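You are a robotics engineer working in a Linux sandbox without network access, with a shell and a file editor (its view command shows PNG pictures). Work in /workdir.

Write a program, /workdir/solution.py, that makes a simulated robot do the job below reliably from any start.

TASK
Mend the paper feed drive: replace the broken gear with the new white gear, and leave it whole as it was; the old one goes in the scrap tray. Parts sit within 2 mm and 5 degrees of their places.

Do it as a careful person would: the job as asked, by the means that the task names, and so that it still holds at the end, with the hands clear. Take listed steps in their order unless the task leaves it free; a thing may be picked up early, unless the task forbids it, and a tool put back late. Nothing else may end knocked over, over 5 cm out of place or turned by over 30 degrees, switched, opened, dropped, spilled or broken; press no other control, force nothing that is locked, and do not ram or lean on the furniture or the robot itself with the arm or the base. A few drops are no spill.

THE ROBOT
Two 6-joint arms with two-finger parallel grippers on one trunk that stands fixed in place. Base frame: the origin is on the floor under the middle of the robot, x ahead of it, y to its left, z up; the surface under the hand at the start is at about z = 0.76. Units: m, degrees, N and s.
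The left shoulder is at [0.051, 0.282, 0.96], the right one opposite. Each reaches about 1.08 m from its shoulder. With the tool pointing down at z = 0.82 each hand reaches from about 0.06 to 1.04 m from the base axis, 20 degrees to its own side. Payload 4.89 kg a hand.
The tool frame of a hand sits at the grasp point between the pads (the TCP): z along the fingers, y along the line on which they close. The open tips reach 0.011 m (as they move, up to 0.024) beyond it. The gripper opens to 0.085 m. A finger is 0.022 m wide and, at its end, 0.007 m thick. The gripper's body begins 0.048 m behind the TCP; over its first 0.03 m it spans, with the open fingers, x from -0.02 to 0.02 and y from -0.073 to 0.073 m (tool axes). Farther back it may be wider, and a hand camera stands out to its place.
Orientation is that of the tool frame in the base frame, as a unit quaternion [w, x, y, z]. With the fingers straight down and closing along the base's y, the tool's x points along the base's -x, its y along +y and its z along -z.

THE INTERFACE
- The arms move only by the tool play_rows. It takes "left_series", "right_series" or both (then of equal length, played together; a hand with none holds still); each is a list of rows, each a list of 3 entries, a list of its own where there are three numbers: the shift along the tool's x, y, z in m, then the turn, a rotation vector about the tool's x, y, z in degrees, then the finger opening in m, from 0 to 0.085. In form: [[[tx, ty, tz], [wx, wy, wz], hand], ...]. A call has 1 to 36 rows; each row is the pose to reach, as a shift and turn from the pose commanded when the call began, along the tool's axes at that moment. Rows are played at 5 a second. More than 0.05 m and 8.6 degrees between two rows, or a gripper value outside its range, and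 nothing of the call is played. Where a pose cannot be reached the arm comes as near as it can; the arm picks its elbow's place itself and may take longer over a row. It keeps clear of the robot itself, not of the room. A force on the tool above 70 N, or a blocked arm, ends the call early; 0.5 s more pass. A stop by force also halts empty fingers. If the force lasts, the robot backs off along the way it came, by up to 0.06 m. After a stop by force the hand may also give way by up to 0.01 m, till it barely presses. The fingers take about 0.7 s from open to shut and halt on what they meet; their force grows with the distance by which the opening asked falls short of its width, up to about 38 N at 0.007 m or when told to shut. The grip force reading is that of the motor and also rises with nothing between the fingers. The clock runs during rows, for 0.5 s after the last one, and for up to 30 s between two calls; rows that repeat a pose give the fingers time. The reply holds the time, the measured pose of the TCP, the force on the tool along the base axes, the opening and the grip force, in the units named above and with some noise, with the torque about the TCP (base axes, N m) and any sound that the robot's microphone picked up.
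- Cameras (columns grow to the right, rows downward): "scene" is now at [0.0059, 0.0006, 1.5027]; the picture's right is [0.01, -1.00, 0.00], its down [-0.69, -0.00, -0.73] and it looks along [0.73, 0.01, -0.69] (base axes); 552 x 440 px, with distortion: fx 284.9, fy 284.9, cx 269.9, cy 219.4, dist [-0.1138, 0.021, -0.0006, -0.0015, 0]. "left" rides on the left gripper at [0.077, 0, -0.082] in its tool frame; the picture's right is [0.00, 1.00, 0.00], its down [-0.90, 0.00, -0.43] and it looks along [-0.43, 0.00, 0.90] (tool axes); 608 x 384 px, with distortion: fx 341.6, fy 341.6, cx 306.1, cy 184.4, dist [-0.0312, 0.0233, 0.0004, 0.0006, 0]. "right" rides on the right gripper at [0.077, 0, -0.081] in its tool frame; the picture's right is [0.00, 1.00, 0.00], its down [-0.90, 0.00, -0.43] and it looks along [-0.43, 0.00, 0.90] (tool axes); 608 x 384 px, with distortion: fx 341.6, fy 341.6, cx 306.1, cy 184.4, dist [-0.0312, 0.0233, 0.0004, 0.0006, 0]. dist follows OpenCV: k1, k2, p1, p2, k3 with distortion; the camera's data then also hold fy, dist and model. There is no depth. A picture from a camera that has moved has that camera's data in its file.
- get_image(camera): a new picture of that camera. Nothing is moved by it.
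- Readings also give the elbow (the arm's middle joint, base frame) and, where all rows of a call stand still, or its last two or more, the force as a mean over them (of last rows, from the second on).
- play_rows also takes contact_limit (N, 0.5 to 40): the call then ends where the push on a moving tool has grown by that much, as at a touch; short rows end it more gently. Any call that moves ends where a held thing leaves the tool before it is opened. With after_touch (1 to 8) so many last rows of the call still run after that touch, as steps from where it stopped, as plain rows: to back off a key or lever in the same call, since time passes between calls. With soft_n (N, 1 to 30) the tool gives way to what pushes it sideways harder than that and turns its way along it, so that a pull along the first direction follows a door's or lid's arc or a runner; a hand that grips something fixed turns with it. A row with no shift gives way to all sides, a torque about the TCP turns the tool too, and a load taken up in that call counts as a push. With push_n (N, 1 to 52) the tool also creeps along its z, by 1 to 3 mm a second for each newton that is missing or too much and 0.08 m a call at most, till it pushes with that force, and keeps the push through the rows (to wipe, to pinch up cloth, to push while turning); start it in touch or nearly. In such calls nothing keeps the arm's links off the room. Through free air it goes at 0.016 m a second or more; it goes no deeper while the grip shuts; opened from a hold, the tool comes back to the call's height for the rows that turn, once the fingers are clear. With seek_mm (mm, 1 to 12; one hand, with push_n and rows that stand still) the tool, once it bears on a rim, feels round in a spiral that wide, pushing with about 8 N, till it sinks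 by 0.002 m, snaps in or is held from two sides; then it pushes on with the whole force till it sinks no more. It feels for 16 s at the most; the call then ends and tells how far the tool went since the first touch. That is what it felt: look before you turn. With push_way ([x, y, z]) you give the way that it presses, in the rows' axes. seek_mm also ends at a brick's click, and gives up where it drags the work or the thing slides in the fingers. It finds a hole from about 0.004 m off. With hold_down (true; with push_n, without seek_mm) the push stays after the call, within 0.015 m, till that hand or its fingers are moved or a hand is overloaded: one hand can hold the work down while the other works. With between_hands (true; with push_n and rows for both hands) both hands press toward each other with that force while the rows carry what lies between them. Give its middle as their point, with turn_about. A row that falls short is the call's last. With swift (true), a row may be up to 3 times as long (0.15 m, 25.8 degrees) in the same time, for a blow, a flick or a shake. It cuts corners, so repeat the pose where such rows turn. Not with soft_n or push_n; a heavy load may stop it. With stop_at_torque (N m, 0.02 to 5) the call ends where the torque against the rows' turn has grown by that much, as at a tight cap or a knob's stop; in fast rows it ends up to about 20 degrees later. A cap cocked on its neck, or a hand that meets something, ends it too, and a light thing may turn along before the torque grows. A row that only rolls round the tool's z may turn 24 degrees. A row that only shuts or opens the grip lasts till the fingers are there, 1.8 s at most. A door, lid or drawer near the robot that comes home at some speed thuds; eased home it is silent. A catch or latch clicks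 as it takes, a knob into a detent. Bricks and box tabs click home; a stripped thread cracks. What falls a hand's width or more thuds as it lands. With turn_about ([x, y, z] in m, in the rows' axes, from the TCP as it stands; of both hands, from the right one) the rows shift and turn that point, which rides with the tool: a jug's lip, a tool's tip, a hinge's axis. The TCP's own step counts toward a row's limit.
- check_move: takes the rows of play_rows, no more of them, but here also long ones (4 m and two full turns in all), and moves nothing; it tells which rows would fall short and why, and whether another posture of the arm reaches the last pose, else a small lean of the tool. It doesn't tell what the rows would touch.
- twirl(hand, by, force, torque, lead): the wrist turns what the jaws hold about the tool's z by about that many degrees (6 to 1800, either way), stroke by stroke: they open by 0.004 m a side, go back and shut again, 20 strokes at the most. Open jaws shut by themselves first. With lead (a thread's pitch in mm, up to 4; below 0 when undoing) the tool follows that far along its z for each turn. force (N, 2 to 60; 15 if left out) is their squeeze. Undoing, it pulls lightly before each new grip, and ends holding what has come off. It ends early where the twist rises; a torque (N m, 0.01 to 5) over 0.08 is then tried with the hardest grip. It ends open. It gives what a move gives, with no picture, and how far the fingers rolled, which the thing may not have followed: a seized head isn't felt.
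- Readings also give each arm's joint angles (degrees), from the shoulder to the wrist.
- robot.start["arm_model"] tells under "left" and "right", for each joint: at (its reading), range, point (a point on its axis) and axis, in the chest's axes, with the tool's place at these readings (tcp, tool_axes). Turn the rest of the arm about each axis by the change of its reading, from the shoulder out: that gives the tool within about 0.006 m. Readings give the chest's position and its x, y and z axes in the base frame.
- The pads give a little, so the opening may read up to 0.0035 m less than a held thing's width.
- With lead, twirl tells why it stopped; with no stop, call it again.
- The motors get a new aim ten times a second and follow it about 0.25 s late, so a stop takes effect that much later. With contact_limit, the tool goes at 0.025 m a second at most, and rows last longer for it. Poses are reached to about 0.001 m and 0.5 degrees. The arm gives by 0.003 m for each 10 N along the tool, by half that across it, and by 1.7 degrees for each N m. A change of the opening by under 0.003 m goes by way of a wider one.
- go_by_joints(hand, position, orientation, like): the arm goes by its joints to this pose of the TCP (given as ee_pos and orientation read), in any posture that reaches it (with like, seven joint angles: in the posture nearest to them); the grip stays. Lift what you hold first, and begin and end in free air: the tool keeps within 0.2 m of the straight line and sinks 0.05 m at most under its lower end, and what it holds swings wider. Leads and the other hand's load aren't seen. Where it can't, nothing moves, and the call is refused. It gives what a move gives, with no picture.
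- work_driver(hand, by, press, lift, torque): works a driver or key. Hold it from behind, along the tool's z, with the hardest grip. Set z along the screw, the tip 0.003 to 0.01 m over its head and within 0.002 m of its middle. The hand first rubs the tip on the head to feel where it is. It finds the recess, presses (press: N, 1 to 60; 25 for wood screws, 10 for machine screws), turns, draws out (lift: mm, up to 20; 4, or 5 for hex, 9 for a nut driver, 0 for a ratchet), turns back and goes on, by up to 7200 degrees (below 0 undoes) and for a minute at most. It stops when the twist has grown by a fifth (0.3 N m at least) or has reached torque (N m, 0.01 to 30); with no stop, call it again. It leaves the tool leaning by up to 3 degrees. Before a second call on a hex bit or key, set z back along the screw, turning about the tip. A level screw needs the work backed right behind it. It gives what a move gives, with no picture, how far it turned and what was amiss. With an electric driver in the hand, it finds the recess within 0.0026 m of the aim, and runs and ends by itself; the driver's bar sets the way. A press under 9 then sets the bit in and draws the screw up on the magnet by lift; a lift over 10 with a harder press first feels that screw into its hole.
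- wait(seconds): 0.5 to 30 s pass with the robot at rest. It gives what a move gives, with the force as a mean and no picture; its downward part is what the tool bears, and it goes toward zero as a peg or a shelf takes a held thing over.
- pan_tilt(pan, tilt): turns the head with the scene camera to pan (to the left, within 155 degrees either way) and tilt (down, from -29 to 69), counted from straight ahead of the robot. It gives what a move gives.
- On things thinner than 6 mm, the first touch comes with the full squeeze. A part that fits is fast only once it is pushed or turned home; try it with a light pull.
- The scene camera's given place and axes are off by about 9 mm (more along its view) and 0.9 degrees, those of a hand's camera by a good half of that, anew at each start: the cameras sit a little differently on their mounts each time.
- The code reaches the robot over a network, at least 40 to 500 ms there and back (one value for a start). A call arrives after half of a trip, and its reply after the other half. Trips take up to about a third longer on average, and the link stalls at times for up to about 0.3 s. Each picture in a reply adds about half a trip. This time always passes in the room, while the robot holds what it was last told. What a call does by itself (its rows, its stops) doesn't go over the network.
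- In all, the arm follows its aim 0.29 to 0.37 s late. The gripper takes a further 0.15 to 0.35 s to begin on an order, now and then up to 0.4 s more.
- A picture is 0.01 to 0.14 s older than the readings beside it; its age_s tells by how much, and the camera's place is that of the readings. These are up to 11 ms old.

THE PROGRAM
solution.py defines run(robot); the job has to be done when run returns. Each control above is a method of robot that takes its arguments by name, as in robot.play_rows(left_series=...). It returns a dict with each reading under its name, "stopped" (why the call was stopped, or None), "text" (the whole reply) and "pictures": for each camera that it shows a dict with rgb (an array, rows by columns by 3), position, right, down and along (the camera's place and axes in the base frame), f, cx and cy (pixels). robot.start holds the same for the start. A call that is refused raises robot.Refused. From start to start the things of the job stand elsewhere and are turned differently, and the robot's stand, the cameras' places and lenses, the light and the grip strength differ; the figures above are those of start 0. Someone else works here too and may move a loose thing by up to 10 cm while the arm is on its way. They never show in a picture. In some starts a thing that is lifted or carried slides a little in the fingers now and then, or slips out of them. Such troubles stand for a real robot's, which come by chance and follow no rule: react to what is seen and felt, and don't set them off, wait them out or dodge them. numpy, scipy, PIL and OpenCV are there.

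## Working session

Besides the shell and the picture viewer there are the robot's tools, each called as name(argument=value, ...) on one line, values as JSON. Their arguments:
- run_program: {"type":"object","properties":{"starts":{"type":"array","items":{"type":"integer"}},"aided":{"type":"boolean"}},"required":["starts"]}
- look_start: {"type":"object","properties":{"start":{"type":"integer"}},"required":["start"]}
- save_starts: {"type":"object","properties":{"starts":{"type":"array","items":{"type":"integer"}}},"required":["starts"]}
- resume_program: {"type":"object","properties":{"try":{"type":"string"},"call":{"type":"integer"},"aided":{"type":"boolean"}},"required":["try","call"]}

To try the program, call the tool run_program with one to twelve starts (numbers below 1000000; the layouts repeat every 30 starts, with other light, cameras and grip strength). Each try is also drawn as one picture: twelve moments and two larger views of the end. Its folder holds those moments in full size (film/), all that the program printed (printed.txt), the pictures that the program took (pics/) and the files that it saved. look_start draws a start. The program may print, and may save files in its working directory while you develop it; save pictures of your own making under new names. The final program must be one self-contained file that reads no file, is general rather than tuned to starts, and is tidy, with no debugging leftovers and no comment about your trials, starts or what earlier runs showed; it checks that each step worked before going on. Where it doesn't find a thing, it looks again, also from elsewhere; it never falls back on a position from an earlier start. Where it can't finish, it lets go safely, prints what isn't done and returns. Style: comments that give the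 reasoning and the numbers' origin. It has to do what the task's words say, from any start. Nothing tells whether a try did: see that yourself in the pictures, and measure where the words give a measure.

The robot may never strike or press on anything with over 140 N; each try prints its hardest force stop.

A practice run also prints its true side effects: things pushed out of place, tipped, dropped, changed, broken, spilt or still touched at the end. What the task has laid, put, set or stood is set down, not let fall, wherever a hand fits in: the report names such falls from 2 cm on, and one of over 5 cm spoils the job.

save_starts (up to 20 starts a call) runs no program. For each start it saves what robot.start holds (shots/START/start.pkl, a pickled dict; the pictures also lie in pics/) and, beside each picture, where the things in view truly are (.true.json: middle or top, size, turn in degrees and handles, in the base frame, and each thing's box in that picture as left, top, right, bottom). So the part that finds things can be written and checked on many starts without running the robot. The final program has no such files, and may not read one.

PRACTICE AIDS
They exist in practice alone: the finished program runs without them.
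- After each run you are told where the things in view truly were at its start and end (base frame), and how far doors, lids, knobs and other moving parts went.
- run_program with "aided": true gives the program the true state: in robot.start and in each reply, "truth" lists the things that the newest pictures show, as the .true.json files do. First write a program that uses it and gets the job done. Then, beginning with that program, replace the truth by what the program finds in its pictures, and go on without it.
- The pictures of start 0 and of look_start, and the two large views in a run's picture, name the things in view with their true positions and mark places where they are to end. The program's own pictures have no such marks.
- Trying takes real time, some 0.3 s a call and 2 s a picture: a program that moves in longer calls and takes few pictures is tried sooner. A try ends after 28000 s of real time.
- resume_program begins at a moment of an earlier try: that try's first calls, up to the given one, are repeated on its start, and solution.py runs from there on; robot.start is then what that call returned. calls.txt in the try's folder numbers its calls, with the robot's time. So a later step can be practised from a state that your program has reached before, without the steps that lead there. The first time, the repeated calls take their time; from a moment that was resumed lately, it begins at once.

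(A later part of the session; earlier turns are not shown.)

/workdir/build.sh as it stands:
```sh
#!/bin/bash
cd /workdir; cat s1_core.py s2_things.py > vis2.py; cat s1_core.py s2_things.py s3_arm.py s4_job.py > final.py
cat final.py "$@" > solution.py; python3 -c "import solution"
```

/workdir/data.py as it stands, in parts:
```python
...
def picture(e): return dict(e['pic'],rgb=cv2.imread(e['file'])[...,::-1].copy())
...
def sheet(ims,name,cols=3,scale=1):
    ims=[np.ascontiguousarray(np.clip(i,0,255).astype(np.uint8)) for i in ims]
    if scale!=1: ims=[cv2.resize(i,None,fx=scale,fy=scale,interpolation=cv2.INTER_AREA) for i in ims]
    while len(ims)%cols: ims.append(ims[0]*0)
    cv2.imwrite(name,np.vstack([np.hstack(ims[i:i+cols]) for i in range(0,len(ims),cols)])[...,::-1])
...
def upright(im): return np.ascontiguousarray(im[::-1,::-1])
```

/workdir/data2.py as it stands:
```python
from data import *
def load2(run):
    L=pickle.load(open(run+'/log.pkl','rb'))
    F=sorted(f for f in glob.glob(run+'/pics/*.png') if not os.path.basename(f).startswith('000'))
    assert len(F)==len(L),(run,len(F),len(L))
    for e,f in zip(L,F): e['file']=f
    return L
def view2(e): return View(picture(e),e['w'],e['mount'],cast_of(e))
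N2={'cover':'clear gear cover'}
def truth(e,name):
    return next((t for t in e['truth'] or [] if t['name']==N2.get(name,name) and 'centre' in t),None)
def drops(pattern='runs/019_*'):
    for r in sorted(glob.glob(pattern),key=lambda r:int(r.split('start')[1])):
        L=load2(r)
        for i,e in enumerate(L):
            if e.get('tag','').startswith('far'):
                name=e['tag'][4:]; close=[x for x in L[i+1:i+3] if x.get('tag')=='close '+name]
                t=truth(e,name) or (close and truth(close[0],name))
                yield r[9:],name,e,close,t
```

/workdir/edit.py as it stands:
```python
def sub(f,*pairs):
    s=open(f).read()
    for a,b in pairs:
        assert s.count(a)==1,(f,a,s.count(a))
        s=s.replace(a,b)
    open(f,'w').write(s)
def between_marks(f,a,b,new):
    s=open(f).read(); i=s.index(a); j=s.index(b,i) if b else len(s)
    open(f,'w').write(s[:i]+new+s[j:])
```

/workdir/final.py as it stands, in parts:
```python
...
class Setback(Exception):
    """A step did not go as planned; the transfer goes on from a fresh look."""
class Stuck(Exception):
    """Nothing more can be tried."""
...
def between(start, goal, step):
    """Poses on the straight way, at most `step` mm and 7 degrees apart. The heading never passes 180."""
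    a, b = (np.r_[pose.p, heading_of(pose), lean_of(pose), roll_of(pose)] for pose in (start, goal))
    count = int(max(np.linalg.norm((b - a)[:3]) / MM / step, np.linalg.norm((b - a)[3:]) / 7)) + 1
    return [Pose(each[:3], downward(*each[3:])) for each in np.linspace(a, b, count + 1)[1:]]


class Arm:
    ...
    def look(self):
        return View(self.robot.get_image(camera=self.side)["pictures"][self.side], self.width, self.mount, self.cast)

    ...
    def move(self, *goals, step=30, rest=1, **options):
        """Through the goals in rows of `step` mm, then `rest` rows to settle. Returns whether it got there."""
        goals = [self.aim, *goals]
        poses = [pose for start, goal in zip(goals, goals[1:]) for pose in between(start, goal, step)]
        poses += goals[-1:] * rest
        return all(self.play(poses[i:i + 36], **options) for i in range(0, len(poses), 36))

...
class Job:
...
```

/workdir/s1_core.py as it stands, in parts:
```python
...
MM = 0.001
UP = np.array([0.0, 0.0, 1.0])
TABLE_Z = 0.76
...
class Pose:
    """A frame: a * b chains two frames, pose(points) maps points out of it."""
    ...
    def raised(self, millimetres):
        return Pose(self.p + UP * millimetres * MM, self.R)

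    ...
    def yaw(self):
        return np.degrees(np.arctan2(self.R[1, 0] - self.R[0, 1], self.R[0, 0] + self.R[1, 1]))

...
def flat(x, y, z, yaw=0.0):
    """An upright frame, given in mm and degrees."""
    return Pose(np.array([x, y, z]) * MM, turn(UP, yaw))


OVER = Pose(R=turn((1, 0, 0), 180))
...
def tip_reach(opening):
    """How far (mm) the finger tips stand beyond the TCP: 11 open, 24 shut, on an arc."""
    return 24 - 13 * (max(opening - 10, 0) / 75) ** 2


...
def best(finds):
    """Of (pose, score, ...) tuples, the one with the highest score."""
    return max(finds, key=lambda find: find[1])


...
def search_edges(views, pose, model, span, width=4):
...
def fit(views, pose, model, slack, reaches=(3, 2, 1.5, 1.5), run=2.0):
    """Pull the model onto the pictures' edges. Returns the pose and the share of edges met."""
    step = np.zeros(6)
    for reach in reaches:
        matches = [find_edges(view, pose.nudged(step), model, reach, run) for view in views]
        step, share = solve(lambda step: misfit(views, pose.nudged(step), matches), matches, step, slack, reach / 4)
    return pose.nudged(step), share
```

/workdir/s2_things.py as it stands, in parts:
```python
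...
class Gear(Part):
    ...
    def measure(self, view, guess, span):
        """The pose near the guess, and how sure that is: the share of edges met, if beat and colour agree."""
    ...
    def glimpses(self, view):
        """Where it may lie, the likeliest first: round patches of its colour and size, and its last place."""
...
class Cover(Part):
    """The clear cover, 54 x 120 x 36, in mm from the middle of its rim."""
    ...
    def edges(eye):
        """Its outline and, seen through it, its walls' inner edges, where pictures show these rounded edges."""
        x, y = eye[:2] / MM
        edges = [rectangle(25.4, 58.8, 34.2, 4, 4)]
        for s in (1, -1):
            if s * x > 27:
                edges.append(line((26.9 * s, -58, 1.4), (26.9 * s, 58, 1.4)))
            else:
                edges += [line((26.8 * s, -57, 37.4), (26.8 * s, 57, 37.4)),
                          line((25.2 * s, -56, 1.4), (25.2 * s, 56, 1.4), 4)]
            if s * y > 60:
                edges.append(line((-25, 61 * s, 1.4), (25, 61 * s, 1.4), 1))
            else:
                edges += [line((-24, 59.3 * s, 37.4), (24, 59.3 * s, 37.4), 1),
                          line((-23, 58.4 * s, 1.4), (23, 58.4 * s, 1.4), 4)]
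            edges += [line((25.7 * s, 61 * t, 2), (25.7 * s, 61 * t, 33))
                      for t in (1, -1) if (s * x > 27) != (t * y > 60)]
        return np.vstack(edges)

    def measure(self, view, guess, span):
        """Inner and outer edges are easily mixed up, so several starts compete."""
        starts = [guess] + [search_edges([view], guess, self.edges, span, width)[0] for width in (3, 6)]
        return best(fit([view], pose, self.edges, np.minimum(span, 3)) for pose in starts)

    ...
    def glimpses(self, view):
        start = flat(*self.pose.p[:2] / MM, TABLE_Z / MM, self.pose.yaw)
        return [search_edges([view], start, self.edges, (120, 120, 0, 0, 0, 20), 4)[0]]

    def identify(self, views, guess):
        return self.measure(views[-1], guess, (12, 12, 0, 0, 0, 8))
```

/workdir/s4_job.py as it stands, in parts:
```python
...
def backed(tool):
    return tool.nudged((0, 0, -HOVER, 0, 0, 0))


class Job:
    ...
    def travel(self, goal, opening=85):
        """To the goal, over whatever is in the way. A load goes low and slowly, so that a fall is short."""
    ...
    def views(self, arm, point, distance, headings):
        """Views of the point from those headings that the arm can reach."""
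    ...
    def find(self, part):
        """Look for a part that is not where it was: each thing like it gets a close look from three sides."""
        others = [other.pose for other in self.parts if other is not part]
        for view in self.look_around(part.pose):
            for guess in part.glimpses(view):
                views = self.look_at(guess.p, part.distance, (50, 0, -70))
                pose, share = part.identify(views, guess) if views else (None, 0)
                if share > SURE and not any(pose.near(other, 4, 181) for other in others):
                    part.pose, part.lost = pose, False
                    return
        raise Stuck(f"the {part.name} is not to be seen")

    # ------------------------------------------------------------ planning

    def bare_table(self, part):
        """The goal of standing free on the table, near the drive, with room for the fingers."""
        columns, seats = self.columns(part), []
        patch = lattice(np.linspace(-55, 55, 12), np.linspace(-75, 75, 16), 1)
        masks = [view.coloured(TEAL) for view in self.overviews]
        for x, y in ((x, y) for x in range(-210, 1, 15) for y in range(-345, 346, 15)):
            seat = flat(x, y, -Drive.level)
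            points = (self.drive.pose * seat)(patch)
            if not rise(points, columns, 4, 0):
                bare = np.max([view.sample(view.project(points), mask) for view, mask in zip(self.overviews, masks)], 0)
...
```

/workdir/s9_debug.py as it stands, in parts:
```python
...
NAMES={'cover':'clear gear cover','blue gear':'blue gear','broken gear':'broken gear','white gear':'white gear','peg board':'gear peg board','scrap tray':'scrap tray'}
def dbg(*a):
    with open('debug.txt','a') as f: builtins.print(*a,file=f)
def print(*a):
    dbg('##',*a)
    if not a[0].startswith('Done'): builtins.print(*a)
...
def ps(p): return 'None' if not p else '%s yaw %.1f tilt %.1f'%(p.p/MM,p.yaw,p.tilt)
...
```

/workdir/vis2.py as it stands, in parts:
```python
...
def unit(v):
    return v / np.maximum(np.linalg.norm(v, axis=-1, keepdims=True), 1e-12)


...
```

```bash
cd /workdir && cat > p4.py <<'E'
from edit import *
sub('s1_core.py',("return np.degrees(np.arctan2(self.R[1, 0] - self.R[0, 1], self.R[0, 0] + self.R[1, 1]))","return np.degrees(np.arctan2(self.R[1, 0], self.R[0, 0]))"))
sub('s2_things.py',
("""                      for t in (1, -1) if (s * x > 27) != (t * y > 60)]
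        return np.vstack(edges)
""","""                      for t in (1, -1) if (s * x > 27) != (t * y > 60)]
        # From its open side it looks much the same.
        return np.vstack(edges) if eye[2] > 18 * MM else np.vstack(edges) * (1, 1, -1, 1, 1, -1) + np.r_[36 * MM * UP, 0, 0, 0]
"""),
("""        start = flat(*self.pose.p[:2] / MM, TABLE_Z / MM, self.pose.yaw)
        return [search_edges([view], start, self.edges, (120, 120, 0, 0, 0, 20), 4)[0]]

    def identify(self, views, guess):
        return self.measure(views[-1], guess, (12, 12, 0, 0, 0, 8))
""","""        \"\"\"The best match on the table within 12 cm, and its last place.\"\"\"
        last = flat(*self.pose((0, 0, 18 * MM))[:2] / MM, TABLE_Z / MM, self.pose.yaw)
        return [search_edges([view], last, self.edges, (120, 120, 0, 0, 0, 25))[0], last]

    def identify(self, views, guess):
        \"\"\"It stands level on the table, or lies askew on top of something.\"\"\"
        ways = (guess, (30, 30, 0, 0, 0, 20)), (guess.raised(35), (35, 25, 25, 20, 40, 12))
        return best(fit(views, search_edges(views, start, self.edges, span, width)[0], self.edges, np.minimum(span, 3))
                    for start, span in ways for width in (4, 8))
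"""))
sub('s4_job.py',
("""                    part.pose, part.lost = pose, False
                    return
        raise Stuck(f"the {part.name} is not to be seen")
""","""                    part.pose, part.lost = pose, False
                    if part is self.cover and not self.feels_roof():
                        part.pose = pose * OVER.raised(36)
                    return
        raise Stuck(f"the {part.name} is not to be seen")

    def feels_roof(self):
        \"\"\"The clear cover looks the same upside down; but then shut fingers sink into it.\"\"\"
        arm = self.arm
        tool = Pose(self.cover.pose((0, 0, 26 * MM)) - arm.aim.R[:, 2] * tip_reach(0) * MM, arm.aim.R)
        self.travel(backed(tool), 0)
        free = arm.move(tool, step=2, contact_limit=3)
        arm.move(backed(tool), step=8)
        return not free
"""))
E
python3 p4.py && ./build.sh && cat > t_cov3.py <<'E'
from data2 import *
import time
for r,name,e,close,t in drops():
    if not close or not t or name!='cover': continue
    t=truth(close[0],name) or t; c=Cover(); V=[view2(x) for x in close]; C=np.array(t['centre'])
    c.pose=Pose(*e['poses']['cover']); t0=time.time(); G=c.glimpses(view2(e))
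    d=[int(np.linalg.norm((x.p-C)[:2])/MM) for x in G]
    for g in G:
        t0=time.time(); p,sh=c.identify(V,g)
        print(r,len(V),d,'tilt',t['tilt'],'est %.0f'%p.tilt,'err',((p((0,0,.018))-C)/MM).round(1),'share %.2f'%sh,'%.1fs'%(time.time()-t0))
E
python3 t_cov3.py
```

```text
start1 2 [2, 90] tilt 180 est 0 err [-1.6  0.5  0. ] share 0.47 5.3s
start1 2 [2, 90] tilt 180 est 44 err [82.1 -5.2  9.7] share 0.31 5.0s
start3 2 [114, 10] tilt 24 est 19 err [ 88.9  28.  -17. ] share 0.38 4.7s
start3 2 [114, 10] tilt 24 est 25 err [-0.1 -0.7 -1.2] share 0.61 4.5s
start4 2 [0, 10] tilt 0 est 0 err [-0.9 -0.1  0. ] share 0.60 4.6s
start4 2 [0, 10] tilt 0 est 0 err [-0.9 -0.1  0. ] share 0.60 4.5s
start5 2 [1, 3] tilt 0 est 0 err [-0.1 -0.2  0. ] share 0.62 5.0s
start5 2 [1, 3] tilt 0 est 0 err [-0.1 -0.2  0. ] share 0.62 4.8s
start6 2 [116, 2] tilt 34 est 25 err [ 93.3 -23.3 -16.8] share 0.38 5.2s
start6 2 [116, 2] tilt 34 est 35 err [ 0.8  0.7 -0.7] share 0.59 5.2s
start7 2 [0, 110] tilt 180 est 0 err [ 0.5 -0.4  0. ] share 0.46 4.7s
start7 2 [0, 110] tilt 180 est 38 err [123.3  20.3  20.2] share 0.49 4.5s
start8 2 [0, 12] tilt 0 est 0 err [-1.  -0.6  0. ] share 0.63 5.3s
start8 2 [0, 12] tilt 0 est 0 err [-1.  -0.6  0. ] share 0.63 4.9s
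start9 2 [84, 27] tilt 82 est 28 err [61.3 30.7 -5.8] share 0.34 4.1s
start9 2 [84, 27] tilt 82 est 21 err [ 10.4   5.3 -20.6] share 0.33 3.8s
start10 2 [1, 5] tilt 0 est 0 err [-1.1  0.5  0. ] share 0.59 5.2s
start10 2 [1, 5] tilt 0 est 0 err [-1.1  0.5  0. ] share 0.59 5.3s
```

```bash
cd /workdir && cat > t_cov3.py <<'E'
from data2 import *
import time
for r,name,e,close,t in drops():
    if not close or not t or name!='cover': continue
    t=truth(close[0],name) or t; c=Cover(); V=[view2(x) for x in close]; C=np.array(t['centre'])
    c.pose=Pose(*e['poses']['cover']); t0=time.time(); G=c.glimpses(view2(e))
    for g in G:
      for start,span in ((g, (30, 30, 0, 0, 0, 20)), (g.raised(35), (35, 25, 25, 20, 40, 12))):
        p,s=max((search_edges(V,start,c.edges,span,w) for w in (4,8)),key=lambda x:x[1])
        p,sh=fit(V,p,c.edges,np.minimum(span,3))
        per=[fit([v],p,c.edges,(2,2,2,0,0,0))[1] for v in V]
        err=np.linalg.norm(p((0,0,.018))-C)/MM
        print(r,'tilt',t['tilt'],'est %.0f'%p.tilt,'err %3.0f'%err,'OK ' if err<4 else '   ','score %.2f share %.2f'%(s,sh),np.round(per,2))
E
python3 t_cov3.py
```

```text
start1 tilt 180 est 0 err   2 OK  score 0.26 share 0.47 [0.56 0.57]
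start1 tilt 180 est 13 err   6     score 0.17 share 0.37 [0.37 0.47]
start1 tilt 180 est 0 err  77     score 0.07 share 0.18 [0.28 0.12]
start1 tilt 180 est 44 err  83     score 0.12 share 0.31 [0.39 0.22]
start3 tilt 24 est 0 err 123     score 0.08 share 0.20 [0.28 0.12]
start3 tilt 24 est 20 err  92     score 0.14 share 0.31 [0.37 0.27]
start3 tilt 24 est 0 err  57     score 0.13 share 0.20 [0.38 0.32]
start3 tilt 24 est 25 err   1 OK  score 0.23 share 0.61 [0.66 0.82]
start4 tilt 0 est 0 err   1 OK  score 0.21 share 0.59 [0.57 0.68]
start4 tilt 0 est 7 err   6     score 0.13 share 0.38 [0.29 0.44]
start4 tilt 0 est 0 err   1 OK  score 0.21 share 0.60 [0.57 0.68]
start4 tilt 0 est 12 err   2 OK  score 0.11 share 0.39 [0.4  0.41]
start5 tilt 0 est 0 err   0 OK  score 0.21 share 0.62 [0.54 0.77]
start5 tilt 0 est 16 err   6     score 0.11 share 0.33 [0.32 0.38]
start5 tilt 0 est 0 err   0 OK  score 0.21 share 0.62 [0.53 0.77]
start5 tilt 0 est 2 err   1 OK  score 0.21 share 0.46 [0.55 0.63]
start6 tilt 34 est 0 err 121     score 0.11 share 0.23 [0.27 0.29]
start6 tilt 34 est 25 err  98     score 0.12 share 0.38 [0.41 0.36]
start6 tilt 34 est 0 err  50     score 0.10 share 0.30 [0.31 0.47]
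start6 tilt 34 est 35 err   1 OK  score 0.22 share 0.59 [0.62 0.63]
start7 tilt 180 est 0 err   1 OK  score 0.23 share 0.46 [0.61 0.53]
start7 tilt 180 est 13 err   9     score 0.13 share 0.43 [0.34 0.54]
start7 tilt 180 est 0 err  82     score 0.08 share 0.28 [0.31 0.25]
start7 tilt 180 est 38 err 127     score 0.12 share 0.49 [0.6  0.22]
start8 tilt 0 est 0 err   1 OK  score 0.20 share 0.63 [0.61 0.69]
start8 tilt 0 est 18 err  11     score 0.12 share 0.39 [0.42 0.37]
start8 tilt 0 est 0 err   1 OK  score 0.20 share 0.63 [0.6  0.69]
start8 tilt 0 est 13 err   6     score 0.12 share 0.39 [0.48 0.34]
start9 tilt 82 est 0 err  83     score 0.07 share 0.21 [0.24 0.2 ]
start9 tilt 82 est 28 err  69     score 0.11 share 0.34 [0.42 0.28]
start9 tilt 82 est 0 err  30     score 0.08 share 0.21 [0.26 0.21]
start9 tilt 82 est 21 err  24     score 0.10 share 0.33 [0.36 0.33]
start10 tilt 0 est 0 err   1 OK  score 0.23 share 0.59 [0.57 0.78]
start10 tilt 0 est 17 err  11     score 0.13 share 0.40 [0.35 0.46]
start10 tilt 0 est 0 err   1 OK  score 0.23 share 0.58 [0.57 0.78]
start10 tilt 0 est 16 err  11     score 0.13 share 0.32 [0.28 0.38]
```

```bash
cd /workdir && cat > p5.py <<'E'
from edit import *
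sub('s2_things.py',
("""        ways = (guess, (30, 30, 0, 0, 0, 20)), (guess.raised(35), (35, 25, 25, 20, 40, 12))
        return best(fit(views, search_edges(views, start, self.edges, span, width)[0], self.edges, np.minimum(span, 3))
                    for start, span in ways for width in (4, 8))
""","""        ways = (guess, (30, 30, 0, 0, 0, 20)), (guess.raised(35), (35, 25, 25, 20, 40, 12))
        pose, score = best(search_edges(views, start, self.edges, span, width) for start, span in ways for width in (4, 8))
        return pose, 3 * score  # a true match scores a fifth or more, clutter an eighth
"""),
("""        return np.vstack(edges) if eye[2] > 18 * MM else np.vstack(edges) * (1, 1, -1, 1, 1, -1) + np.r_[36 * MM * UP, 0, 0, 0]
""","""        edges = np.vstack(edges)
        return edges if eye[2] > 18 * MM else edges * (1, 1, -1, 1, 1, -1) + (0, 0, 36 * MM, 0, 0, 0)
"""))
E
python3 p5.py && cat > s9_drop.py <<'E'

# simulated slips: the fingers open for a moment on the way
DROP=dict(rng=None,done=set(),step=0)
CHANCE=[0.0,0.4,0.3,0.4,0.4,0.5]
_travel=Job.travel; _bring=Job.bring
def bring(self,part,goal):
    if DROP['rng'] is None: DROP['rng']=np.random.default_rng(int(abs(self.board.pose.p[0])*1e7))
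    DROP['armed']=DROP['rng'].random()<CHANCE[DROP['step']]
    _bring(self,part,goal); DROP['step']+=1
def travel(self,goal,opening=85):
    arm=self.arm
    if arm.load and DROP['armed']:
        DROP['armed']=False; rng=DROP['rng']; part=arm.load
        way=between(arm.aim,goal,10); _travel(self,way[int(rng.uniform(*WHERE)*(len(way)-1))])
        arm.load=None; arm.opening=85; d=unit((goal.p-arm.aim.p)*(1,1,0))
        arm.move(Pose(arm.aim.p+d*0.03*rng.uniform(0,1)+UP*0.035,arm.aim.R),step=5,rest=2)
        part.lost=True; arm.look(); dbg('## DROP',part.name,ps(part.pose),{k:v for k,v in TRUTH[NAMES[part.name]].items() if k in('centre','tilt','yaw')})
        raise Setback('dropped')
    _travel(self,goal,opening)
WHERE=(0,1)
Job.travel=travel; Job.bring=bring
E
sed -i 's/    if not a\[0\].startswith(.Done.): builtins.print(\*a)/    if a[0].startswith("Stop"): builtins.print(*a)/' s9_debug.py; ./build.sh s9_debug.py s9_drop.py
```

```text
(no output)
```

run_program(starts=[60,61,62,63,64,65,66,67], aided=true)

```text
start 60: the program ran to its end; ended at 322 s after 145 calls; force stops 0; side effects: none; picture: runs/024_start60/film.png
truly, at the start (base frame, m): black gear middle [0.79, 0.043, 0.81], turned -90.0 degrees; white gear middle [0.672, 0.172, 0.777], turned -71.0 degrees; blue gear middle [0.79, -0.012, 0.816], turned -90.0 degrees; clear gear cover middle [0.79, 0.02, 0.82], turned -90.0 degrees; broken gear middle [0.79, 0.016, 0.814], turned -90.0 degrees; scrap tray top [0.721, -0.245, 0.764], turned -92.0 degrees; gear peg board middle [0.695, 0.22, 0.768], turned -71.0 degrees; scrap tray middle [0.721, -0.245, 0.772], turned -92.0 degrees; printer module middle [0.908, -0.319, 0.779], turned 88.0 degrees
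truly, at the end (base frame, m): black gear middle [0.79, 0.043, 0.81], turned -90.0 degrees; white gear middle [0.79, 0.017, 0.814], turned -75.0 degrees; blue gear middle [0.79, -0.013, 0.816], turned -86.0 degrees; clear gear cover middle [0.79, 0.02, 0.82], turned -90.0 degrees; broken gear middle [0.719, -0.244, 0.775], turned -92.0 degrees; scrap tray top [0.721, -0.245, 0.764], turned -92.0 degrees

start 61: the program ran to its end; ended at 229 s after 100 calls; force stops 0; side effects: none; picture: runs/024_start61/film.png
truly, at the start (base frame, m): black gear middle [0.74, 0.143, 0.81], turned -90.0 degrees; white gear middle [0.669, 0.334, 0.777], turned -68.0 degrees; blue gear middle [0.74, 0.088, 0.816], turned -90.0 degrees; clear gear cover middle [0.74, 0.12, 0.82], turned -90.0 degrees; broken gear middle [0.74, 0.116, 0.814], turned -90.0 degrees; scrap tray top [0.647, -0.141, 0.764], turned -112.0 degrees; gear peg board middle [0.69, 0.383, 0.768], turned -68.0 degrees; scrap tray middle [0.647, -0.141, 0.772], turned -112.0 degrees; leaflet middle [0.934, 0.281, 0.893], turned -92.0 degrees
truly, at the end (base frame, m): black gear middle [0.74, 0.143, 0.81], turned -90.0 degrees; white gear middle [0.688, 0.185, 0.772], turned 162.0 degrees; blue gear middle [0.74, 0.363, 0.779], turned -98.0 degrees; clear gear cover middle [0.62, 0.121, 0.778], turned -90.0 degrees; broken gear middle [0.647, -0.141, 0.775], turned -99.0 degrees; scrap tray top [0.647, -0.141, 0.764], turned -112.0 degrees; gear peg board middle [0.69, 0.383, 0.768], turned -68.0 degrees
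Stopping, because there is no way to grip the white gear. Not done: fit the white gear, refit the blue gear, refit the cover.

start 62: the program ran to its end; ended at 264 s after 130 calls; force stops 0; side effects: none; picture: runs/024_start62/film.png
truly, at the start (base frame, m): black gear middle [0.84, -0.007, 0.81], turned -90.0 degrees; white gear middle [0.74, 0.186, 0.777], turned -78.0 degrees; blue gear middle [0.84, -0.062, 0.816], turned -90.0 degrees; clear gear cover middle [0.84, -0.03, 0.82], turned -90.0 degrees; broken gear middle [0.84, -0.034, 0.814], turned -90.0 degrees; scrap tray top [0.786, -0.324, 0.764], turned -109.0 degrees; scrap tray middle [0.786, -0.324, 0.772], turned -109.0 degrees; gear peg board middle [0.769, 0.231, 0.768], turned -78.0 degrees; printer module middle [0.958, -0.369, 0.779], turned 88.0 degrees; small module board middle [0.977, -0.369, 0.786], turned 88.0 degrees
truly, at the end (base frame, m): black gear middle [0.84, -0.007, 0.81], turned -90.0 degrees; white gear middle [0.84, -0.034, 0.814], turned -74.0 degrees; blue gear middle [0.84, -0.062, 0.816], turned -90.0 degrees; clear gear cover middle [0.84, -0.03, 0.82], turned -90.0 degrees; broken gear middle [0.784, -0.323, 0.775], turned -95.0 degrees; scrap tray top [0.786, -0.324, 0.764], turned -109.0 degrees

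start 63: the program ran to its end; ended at 396 s after 160 calls; force stops 0; side effects: none; picture: runs/024_start63/film.png
truly, at the start (base frame, m): black gear middle [0.79, 0.143, 0.81], turned -90.0 degrees; white gear middle [0.689, 0.349, 0.777], turned -90.0 degrees; blue gear middle [0.79, 0.088, 0.816], turned -90.0 degrees; clear gear cover middle [0.79, 0.12, 0.82], turned -90.0 degrees; broken gear middle [0.79, 0.116, 0.814], turned -90.0 degrees; scrap tray top [0.699, 0.119, 0.767], turned 0.0 degrees; gear peg board middle [0.728, 0.387, 0.768], turned -90.0 degrees; scrap tray middle [0.698, 0.119, 0.775], turned 0.0 degrees; leaflet middle [0.977, 0.27, 0.893], turned -87.0 degrees
truly, at the end (base frame, m): black gear middle [0.79, 0.143, 0.81], turned -90.0 degrees; white gear middle [0.79, 0.116, 0.814], turned -90.0 degrees; blue gear middle [0.79, 0.087, 0.816], turned -90.0 degrees; clear gear cover middle [0.79, 0.12, 0.82], turned -90.0 degrees; broken gear middle [0.695, 0.118, 0.778], turned -90.0 degrees; scrap tray top [0.698, 0.119, 0.767], turned 0.0 degrees; gear peg board middle [0.726, 0.387, 0.768], turned -91.0 degrees

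start 64: the program ran to its end; ended at 442 s after 209 calls; force stops 0; side effects: none; picture: runs/024_start64/film.png
truly, at the start (base frame, m): black gear middle [0.84, -0.007, 0.81], turned -90.0 degrees; white gear middle [0.735, 0.212, 0.777], turned -120.0 degrees; blue gear middle [0.84, -0.062, 0.816], turned -90.0 degrees; clear gear cover middle [0.84, -0.03, 0.82], turned -90.0 degrees; broken gear middle [0.84, -0.034, 0.814], turned -90.0 degrees; scrap tray top [0.737, -0.04, 0.767], turned -129.0 degrees; gear peg board middle [0.788, 0.226, 0.768], turned -120.0 degrees; scrap tray middle [0.736, -0.04, 0.775], turned -129.0 degrees
truly, at the end (base frame, m): black gear middle [0.84, -0.007, 0.81], turned -90.0 degrees; white gear middle [0.84, -0.033, 0.814], turned -47.0 degrees; blue gear middle [0.84, -0.062, 0.816], turned -178.0 degrees; clear gear cover middle [0.84, -0.03, 0.82], turned -90.0 degrees; broken gear middle [0.735, -0.038, 0.778], turned -84.0 degrees; scrap tray top [0.737, -0.04, 0.767], turned -129.0 degrees

start 65: the program ran to its end; ended at 303 s after 153 calls; force stops 0; side effects: none; picture: runs/024_start65/film.png
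truly, at the start (base frame, m): black gear middle [0.79, -0.007, 0.81], turned -90.0 degrees; white gear middle [0.628, 0.17, 0.777], turned -93.0 degrees; blue gear middle [0.79, -0.062, 0.816], turned -90.0 degrees; clear gear cover middle [0.79, -0.03, 0.82], turned -90.0 degrees; broken gear middle [0.79, -0.034, 0.814], turned -90.0 degrees; scrap tray top [0.692, -0.289, 0.764], turned -70.0 degrees; gear peg board middle [0.668, 0.206, 0.768], turned -93.0 degrees; scrap tray middle [0.692, -0.289, 0.772], turned -70.0 degrees; leaflet middle [0.944, 0.081, 0.893], turned -88.0 degrees
truly, at the end (base frame, m): black gear middle [0.79, -0.007, 0.81], turned -90.0 degrees; white gear middle [0.79, -0.034, 0.814], turned -93.0 degrees; blue gear middle [0.79, -0.062, 0.816], turned -90.0 degrees; clear gear cover middle [0.79, -0.03, 0.82], turned -90.0 degrees; broken gear middle [0.692, -0.285, 0.775], turned -93.0 degrees; scrap tray top [0.692, -0.289, 0.764], turned -70.0 degrees; scrap tray middle [0.692, -0.289, 0.772], turned -70.0 degrees

start 66: the program ran to its end; ended at 272 s after 125 calls; force stops 0; side effects: none; picture: runs/024_start66/film.png
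truly, at the start (base frame, m): black gear middle [0.79, 0.143, 0.81], turned -90.0 degrees; white gear middle [0.677, 0.357, 0.777], turned -94.0 degrees; blue gear middle [0.79, 0.088, 0.816], turned -90.0 degrees; clear gear cover middle [0.79, 0.12, 0.82], turned -90.0 degrees; broken gear middle [0.79, 0.116, 0.814], turned -90.0 degrees; scrap tray top [0.695, 0.033, 0.767], turned 58.0 degrees; gear peg board middle [0.718, 0.392, 0.768], turned -94.0 degrees; scrap tray middle [0.695, 0.033, 0.775], turned 58.0 degrees; printer module middle [0.908, -0.219, 0.779], turned 88.0 degrees; small module board middle [0.927, -0.219, 0.786], turned 88.0 degrees; printer module middle [0.909, -0.299, 0.779], turned 88.0 degrees; small module board middle [0.928, -0.3, 0.786], turned 88.0 degrees
truly, at the end (base frame, m): black gear middle [0.79, 0.143, 0.81], turned -91.0 degrees; white gear middle [0.79, 0.116, 0.814], turned -107.0 degrees; blue gear middle [0.694, 0.077, 0.781], turned 0.0 degrees; clear gear cover middle [0.67, 0.21, 0.778], turned -90.0 degrees; broken gear middle [0.693, 0.032, 0.778], turned -83.0 degrees; scrap tray top [0.695, 0.033, 0.767], turned 59.0 degrees; gear peg board middle [0.717, 0.392, 0.768], turned -94.0 degrees
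Stopping, because there is no way to grip the blue gear. Not done: refit the blue gear, refit the cover.

start 67: the program ran to its end; ended at 213 s after 95 calls; force stops 0; side effects: none; picture: runs/024_start67/film.png
truly, at the start (base frame, m): black gear middle [0.84, 0.143, 0.81], turned -90.0 degrees; white gear middle [0.716, 0.352, 0.777], turned -108.0 degrees; blue gear middle [0.84, 0.088, 0.816], turned -90.0 degrees; clear gear cover middle [0.84, 0.12, 0.82], turned -90.0 degrees; broken gear middle [0.84, 0.116, 0.814], turned -90.0 degrees; scrap tray top [0.745, -0.08, 0.764], turned -94.0 degrees; scrap tray middle [0.745, -0.08, 0.772], turned -94.0 degrees; gear peg board middle [0.764, 0.376, 0.768], turned -108.0 degrees
truly, at the end (base frame, m): black gear middle [0.84, 0.143, 0.81], turned -91.0 degrees; white gear middle [0.84, 0.117, 0.814], turned -105.0 degrees; blue gear middle [0.79, 0.163, 0.773], turned -97.0 degrees; clear gear cover middle [0.72, 0.121, 0.778], turned -90.0 degrees; broken gear middle [0.742, -0.08, 0.775], turned -94.0 degrees; scrap tray top [0.745, -0.08, 0.764], turned -94.0 degrees; gear peg board middle [0.765, 0.377, 0.768], turned -108.0 degrees
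Stopping, because there is no way to grip the blue gear. Not done: refit the blue gear, refit the cover.
```

```bash
cd /workdir; for s in 60 61 62 63 64 65 66 67; do echo "== $s"; grep -E "^(##|PLAN|  pic [0-9]+ (glimpses|identify))" runs/024_start$s/debug.txt | grep -v "## Done" | awk '/DROP/{p=8} p>0{print; p--}' | cut -c1-200; done
```

```text
== 60
## DROP blue gear [651.7 236.3 811.1] yaw 4.0 tilt 0.1 {'centre': [0.651, 0.236, 0.779], 'yaw': -85.0, 'tilt': 0}
## Going on from a fresh look: dropped.
  pic 17 glimpses blue gear [[648.0, 235.0, 795.0]] [0.651, 0.236, 0.779] 0.1s
  pic 20 identify blue gear [651.2 236.5 765.6] yaw -0.1 tilt 0.4 share 0.91 step [ -0.6   0.2 -45.4   0.1  -0.3  -4.1] err [0.1 0.4 0.1] true tilt 0 yaw 5.0 0.9s
PLAN blue gear ('right', 'h90', 'Goal', 'lean0', 'rho0', array([-0.0, -0.0, 23.2]), 56.800000000000004) 0.3s
PLAN broken gear ('right', 'h90', 'Goal', 'lean-0', 'rho0', array([-0.0, -0.0, 23.9]), 52.0) 0.2s
PLAN white gear ('right', 'h94', 'Goal', 'lean0', 'rho0', array([ 0.0, -0.0, 23.9]), 52.0) 0.2s
PLAN blue gear ('right', 'h94', 'Goal', 'lean0', 'rho0', array([-0.0, -0.0, 23.2]), 56.800000000000004) 0.3s
## DROP cover [697.1  20.9 812.6] yaw -0.6 tilt 0.2 {'centre': [0.698, 0.02, 0.778], 'yaw': -92.0, 'tilt': 0}
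## Going on from a fresh look: dropped.
  pic 35 glimpses cover [[698.0, 21.0, 760.0], [697.0, 21.0, 760.0]] [0.698, 0.02, 0.778] 1.2s
  pic 38 identify cover [697.3  20.9 760.0] yaw -1.6 tilt 0.0 share 0.71 step [  0.0   0.2 -52.6   0.2   0.2  -1.0] err [-0.7  0.9  0.0] true tilt 0 yaw -2.0 8.2s
PLAN cover ('right', 'h88', 'Goal', 'lean0', 'rho0', array([-0.0, -0.0, 25.5]), 67) 0.1s
== 61
## DROP broken gear [717.9  52.5 837.0] yaw -2.1 tilt 0.4 {'centre': [0.718, 0.054, 0.813], 'yaw': -91.0, 'tilt': 2}
## Going on from a fresh look: dropped.
  pic 20 glimpses broken gear [[723.0, 53.0, 795.0]] [0.718, 0.054, 0.813] 0.1s
  pic 23 identify broken gear [719.3  55.2 800.7] yaw -0.2 tilt 2.8 share 0.92 step [  1.1   2.8 -36.3   2.9   0.2   1.9] err [ 1.3  0.7 -1.3] true tilt 2 yaw -1.0 0.7s
PLAN broken gear ('left', 'h-60', 'Goal', 'lean-2', 'rho0', array([-0.0,  0.0, 26.3]), 52.0) 0.2s
PLAN white gear ('left', 'h-83', 'Goal', 'lean0', 'rho0', array([ 0.0, -0.0, 23.9]), 52.0) 0.2s
## DROP white gear [734.7 134.7 843.7] yaw 105.3 tilt 0.3 {'centre': [0.688, 0.185, 0.772], 'yaw': 162.0, 'tilt': 143}
## Going on from a fresh look: dropped.
  pic 29 glimpses white gear [[680.0, 184.0, 795.0], [744.0, 200.0, 795.0], [732.0, 136.0, 795.0]] [0.688, 0.185, 0.772] 0.1s
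  pic 32 identify white gear [684.3 190.0 780.6] yaw 5.8 tilt 143.5 share 0.96 step [  67.0   33.9  -62.8   86.8 -114.8   -6.7] err [ 0.9  0.3 -0.2] true tilt 143 yaw 252.0 0.7s
PLAN white gear none 0.1s
PLAN white gear none 0.3s
PLAN white gear none 0.1s
PLAN white gear none 0.3s
== 62
## DROP broken gear [829.5 -81.6 840.2] yaw -0.6 tilt 0.3 {'centre': [0.829, -0.084, 0.813], 'yaw': -91.0, 'tilt': 2}
## Going on from a fresh look: dropped.
  pic 19 glimpses broken gear [[834.0, -82.0, 795.0]] [0.829, -0.084, 0.813] 0.1s
  pic 22 identify broken gear [828.7 -84.1 800.9] yaw -0.1 tilt 2.2 share 0.86 step [ -0.9  -2.6 -39.3  -0.7   2.4   0.5] err [ 0.2 -0.0 -1.1] true tilt 2 yaw -1.0 0.7s
PLAN broken gear ('right', 'h90', 'Goal', 'lean-1', 'rho0', array([-0.0, -0.0, 26.3]), 46.0) 0.3s
PLAN white gear ('right', 'h86', 'Goal', 'lean5', 'rho5', array([-0.4, -1.4, 26.2]), 52.0) 0.2s
PLAN blue gear ('right', 'h86', 'Goal', 'lean15', 'rho15', array([-0.0, -2.9, 26.6]), 56.800000000000004) 0.4s
PLAN cover ('right', 'h90', 'Goal', 'lean0', 'rho0', array([-0.0, -0.0, 25.5]), 67) 0.1s
== 63
## DROP cover [707.1  15.4 818.6] yaw -0.2 tilt 0.0 {'centre': [0.705, 0.025, 0.794], 'yaw': -70.0, 'tilt': 15}
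## Going on from a fresh look: dropped.
  pic 28 glimpses cover [[607.0, 103.0, 760.0], [707.0, 15.0, 760.0]] [0.705, 0.025, 0.794] 1.1s
  pic 31 identify cover [606.2 123.5 774.1] yaw 0.3 tilt 20.6 share 0.19 step [-101.2  107.8  -44.5    9.3  -18.4    2.0] err [-104.4   95.6   -3.0] true tilt 15 yaw 20.0 7.8s
  pic 34 identify cover [702.0  24.3 785.0] yaw 12.7 tilt 8.4 share 0.25 step [ -5.2   8.9 -33.6   3.5  -7.7  13.0] err [-5.3 -2.0  8.8] true tilt 15 yaw 20.0 6.7s
  pic 35 glimpses cover [[799.0, 99.0, 760.0], [707.0, 15.0, 760.0]] [0.705, 0.025, 0.794] 1.1s
  pic 38 identify cover [806.6 116.0 774.9] yaw -1.3 tilt 25.6 share 0.30 step [ 99.2 100.9 -43.7  -5.1 -25.1  -2.2] err [94.0 92.7 -2.8] true tilt 15 yaw 20.0 8.0s
  pic 41 identify cover [700.1  27.9 776.8] yaw 11.0 tilt 16.7 share 0.21 step [ -7.1  12.5 -41.8  16.3  -3.7  11.8] err [-5.6 -2.2  0.1] true tilt 15 yaw 20.0 6.8s
== 64
## DROP white gear [807.3  44.8 834.9] yaw -30.7 tilt 0.2 {'centre': [0.68, 0.102, 0.772], 'yaw': -89.0, 'tilt': 143}
## Going on from a fresh look: dropped.
  pic 23 glimpses white gear [[677.0, 98.0, 795.0], [841.0, 46.0, 795.0], [805.0, 46.0, 795.0]] [0.68, 0.102, 0.772] 0.1s
  pic 26 identify white gear [673.6 104.4 782.0] yaw 2.8 tilt 143.9 share 0.90 step [-145.3  -16.9  -53.0  164.4   43.7   55.5] err [-0.2  0.4  1.1] true tilt 143 yaw 1.0 0.7s
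PLAN white gear none 0.1s
PLAN white gear ('right', 'h-28', 'Stand', 'lean-35', 'rho110', array([15.1,  8.7,  2.9]), 52.0) 0.7s
  pic 30 glimpses white gear [[711.0, -240.0, 795.0], [827.0, -124.0, 795.0], [795.0, -128.0, 795.0]] [0.72, -0.241, 0.771] 0.1s
  pic 33 identify white gear [ 719.9 -241.3  761.3] yaw -0.0 tilt 0.6 share 0.98 step [ -8.1  -3.7 -13.3  38.4  66.2 105.5] err [-0.1 -0.1  1.3] true tilt 0 yaw 55.0 0.8s
## DROP blue gear [809.7 125.0 818.2] yaw -12.9 tilt 0.1 {'centre': [0.809, 0.124, 0.773], 'yaw': -101.0, 'tilt': 0}
## Going on from a fresh look: dropped.
  pic 40 glimpses blue gear [[802.0, 125.0, 795.0], [1006.0, 137.0, 795.0]] [0.809, 0.124, 0.773] 0.1s
  pic 43 identify blue gear [808.6 123.9 758.8] yaw 0.0 tilt 0.4 share 0.96 step [ -0.8  -1.4 -59.4   0.0  -0.5  12.9] err [-0.5 -0.1 -0.7] true tilt 0 yaw -11.0 1.0s
PLAN blue gear ('left', 'h-90', 'Goal', 'lean10', 'rho10', array([-0.0,  2.0, 26.8]), 56.800000000000004) 0.5s
## Going on from a fresh look: the blue gear has moved.
  pic 45 glimpses blue gear [[721.0, 104.0, 795.0], [997.0, 144.0, 795.0], [809.0, 124.0, 795.0]] [0.723, 0.102, 0.774] 0.1s
  pic 48 identify blue gear [715.1 100.5 762.9] yaw -2.7 tilt 36.5 share 0.89 step [-93.5 -23.4   4.8  -8.1  36.0   0.2] err [-0.1  0.3 -0.2] true tilt 37 yaw -6.0 0.8s
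## DROP cover [ 826.1 -207.8  806.8] yaw -0.6 tilt 0.1 {'centre': [0.827, -0.205, 0.778], 'yaw': -91.0, 'tilt': 0}
## Going on from a fresh look: dropped.
  pic 55 glimpses cover [[827.0, -205.0, 760.0], [826.0, -208.0, 760.0]] [0.827, -0.205, 0.778] 1.1s
  pic 58 identify cover [ 826.2 -204.3  760.0] yaw -1.8 tilt 0.0 share 0.65 step [ -0.0   3.5 -46.8   0.1   0.1  -1.1] err [-0.8  0.7  0.0] true tilt 0 yaw -1.0 7.5s
PLAN cover ('right', 'h88', 'Goal', 'lean0', 'rho0', array([-0.0, -0.0, 25.5]), 67) 0.1s
== 65
## DROP white gear [683.4 103.1 819.7] yaw 178.7 tilt 0.3 {'centre': [0.686, 0.1, 0.771], 'yaw': -93.0, 'tilt': 0}
## Going on from a fresh look: dropped.
  pic 31 glimpses white gear [[675.0, 101.0, 795.0], [543.0, 213.0, 795.0], [783.0, 29.0, 795.0]] [0.686, 0.1, 0.771] 0.1s
  pic 34 identify white gear [685.9  99.4 760.7] yaw -0.1 tilt 0.6 share 0.88 step [  -2.7    3.4  -59.0    0.6    0.2 -178.8] err [-0.0 -0.5  0.7] true tilt 0 yaw -3.0 0.7s
PLAN white gear ('right', 'h90', 'Goal', 'lean-0', 'rho0', array([-0.0, -0.0, 23.9]), 52.0) 0.2s
PLAN blue gear ('right', 'h88', 'Goal', 'lean0', 'rho0', array([-0.0, -0.0, 23.2]), 56.800000000000004) 0.3s
PLAN cover ('right', 'h90', 'Goal', 'lean0', 'rho0', array([-0.0, -0.0, 25.5]), 67) 0.1s
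== 66
## DROP white gear [726.8 250.1 825.9] yaw 177.6 tilt 0.2 {'centre': [0.734, 0.245, 0.771], 'yaw': -107.0, 'tilt': 0}
## Going on from a fresh look: dropped.
  pic 22 glimpses white gear [[723.0, 246.0, 795.0], [815.0, 174.0, 795.0], [779.0, 174.0, 795.0]] [0.734, 0.245, 0.771] 0.1s
  pic 25 identify white gear [733.4 244.7 759.1] yaw 0.0 tilt 0.1 share 0.99 step [  -6.7    4.9  -66.8    0.4   -0.4 -177.6] err [-0.6 -0.3 -0.9] true tilt 0 yaw -17.0 0.7s
PLAN white gear ('left', 'h-45', 'Goal', 'lean-0', 'rho0', array([-0.0,  0.0, 26.3]), 52.0) 0.2s
## Going on from a fresh look: the white gear has moved.
  pic 27 glimpses white gear [[793.0, 250.0, 795.0], [733.0, 242.0, 795.0], [777.0, 58.0, 795.0]] [0.811, 0.249, 0.771] 0.1s
  pic 30 identify white gear [810.3 248.7 758.9] yaw 0.0 tilt 0.3 share 0.98 step [76.9  4.0 -0.1  0.2 -0.1  0.0] err [-0.7 -0.3 -1.1] true tilt 0 yaw -19.0 0.7s
## DROP blue gear [788.0  97.7 845.7] yaw -0.3 tilt 0.2 {'centre': [0.694, 0.077, 0.781], 'yaw': 0.0, 'tilt': 177}
## Going on from a fresh look: dropped.
  pic 36 glimpses blue gear [[692.0, 82.0, 795.0], [948.0, 102.0, 795.0], [788.0, 98.0, 795.0]] [0.694, 0.077, 0.781] 0.1s
  pic 39 identify blue gear [692.6  75.9 794.0] yaw 0.0 tilt 177.0 share 0.98 step [ -95.2  -22.4  -52.0 -179.7   -0.5   -5.0] err [-0.7 -1.0 -0.5] true tilt 177 yaw 90.0 0.8s
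PLAN blue gear none 0.3s
PLAN blue gear none 1.4s
PLAN blue gear none 0.3s
PLAN blue gear none 1.4s
== 67
## DROP blue gear [825.1 154.5 836.5] yaw -1.1 tilt 0.2 {'centre': [0.79, 0.163, 0.773], 'yaw': -97.0, 'tilt': 180}
## Going on from a fresh look: dropped.
  pic 25 glimpses blue gear [[787.0, 162.0, 795.0], [1015.0, 94.0, 795.0], [823.0, 154.0, 795.0]] [0.79, 0.163, 0.773] 0.1s
  pic 28 identify blue gear [789.8 162.4 785.7] yaw 0.1 tilt 179.9 share 0.90 step [-35.3   7.2 -50.9 179.9   1.9   0.2] err [-0.2 -0.7 -0.8] true tilt 180 yaw -7.0 0.8s
PLAN blue gear none 0.2s
PLAN blue gear none 0.6s
PLAN blue gear none 0.2s
PLAN blue gear none 0.6s
```

```bash
cd /workdir && cat show.py; python3 - <<'E'
from data2 import *
ims=[]
for s in (61,66,67):
    L=load2('runs/024_start%d'%s)
    for e in L[-3:-1]: ims.append(upright(picture(e)['rgb']))
sheet(ims,'pics/z1.png',2)
E
```

```text
from data import *
import sys,json
run=sys.argv[1]; F=sorted(f for f in glob.glob('runs/'+run+'/pics/*.png') if not os.path.basename(f).startswith('000'))
sel=[int(a) for a in sys.argv[2:]]; ims=[]
for n in sel:
    f=F[n-1]; j=json.load(open(f[:-4]+'.json')); print(n,os.path.basename(f),np.array(j['position'])*1000,j['along'])
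    ims.append(label(upright(cv2.imread(f)[...,::-1]),str(n)))
sheet(ims,'pics/z1.png',3 if len(ims)>4 else 2)
```

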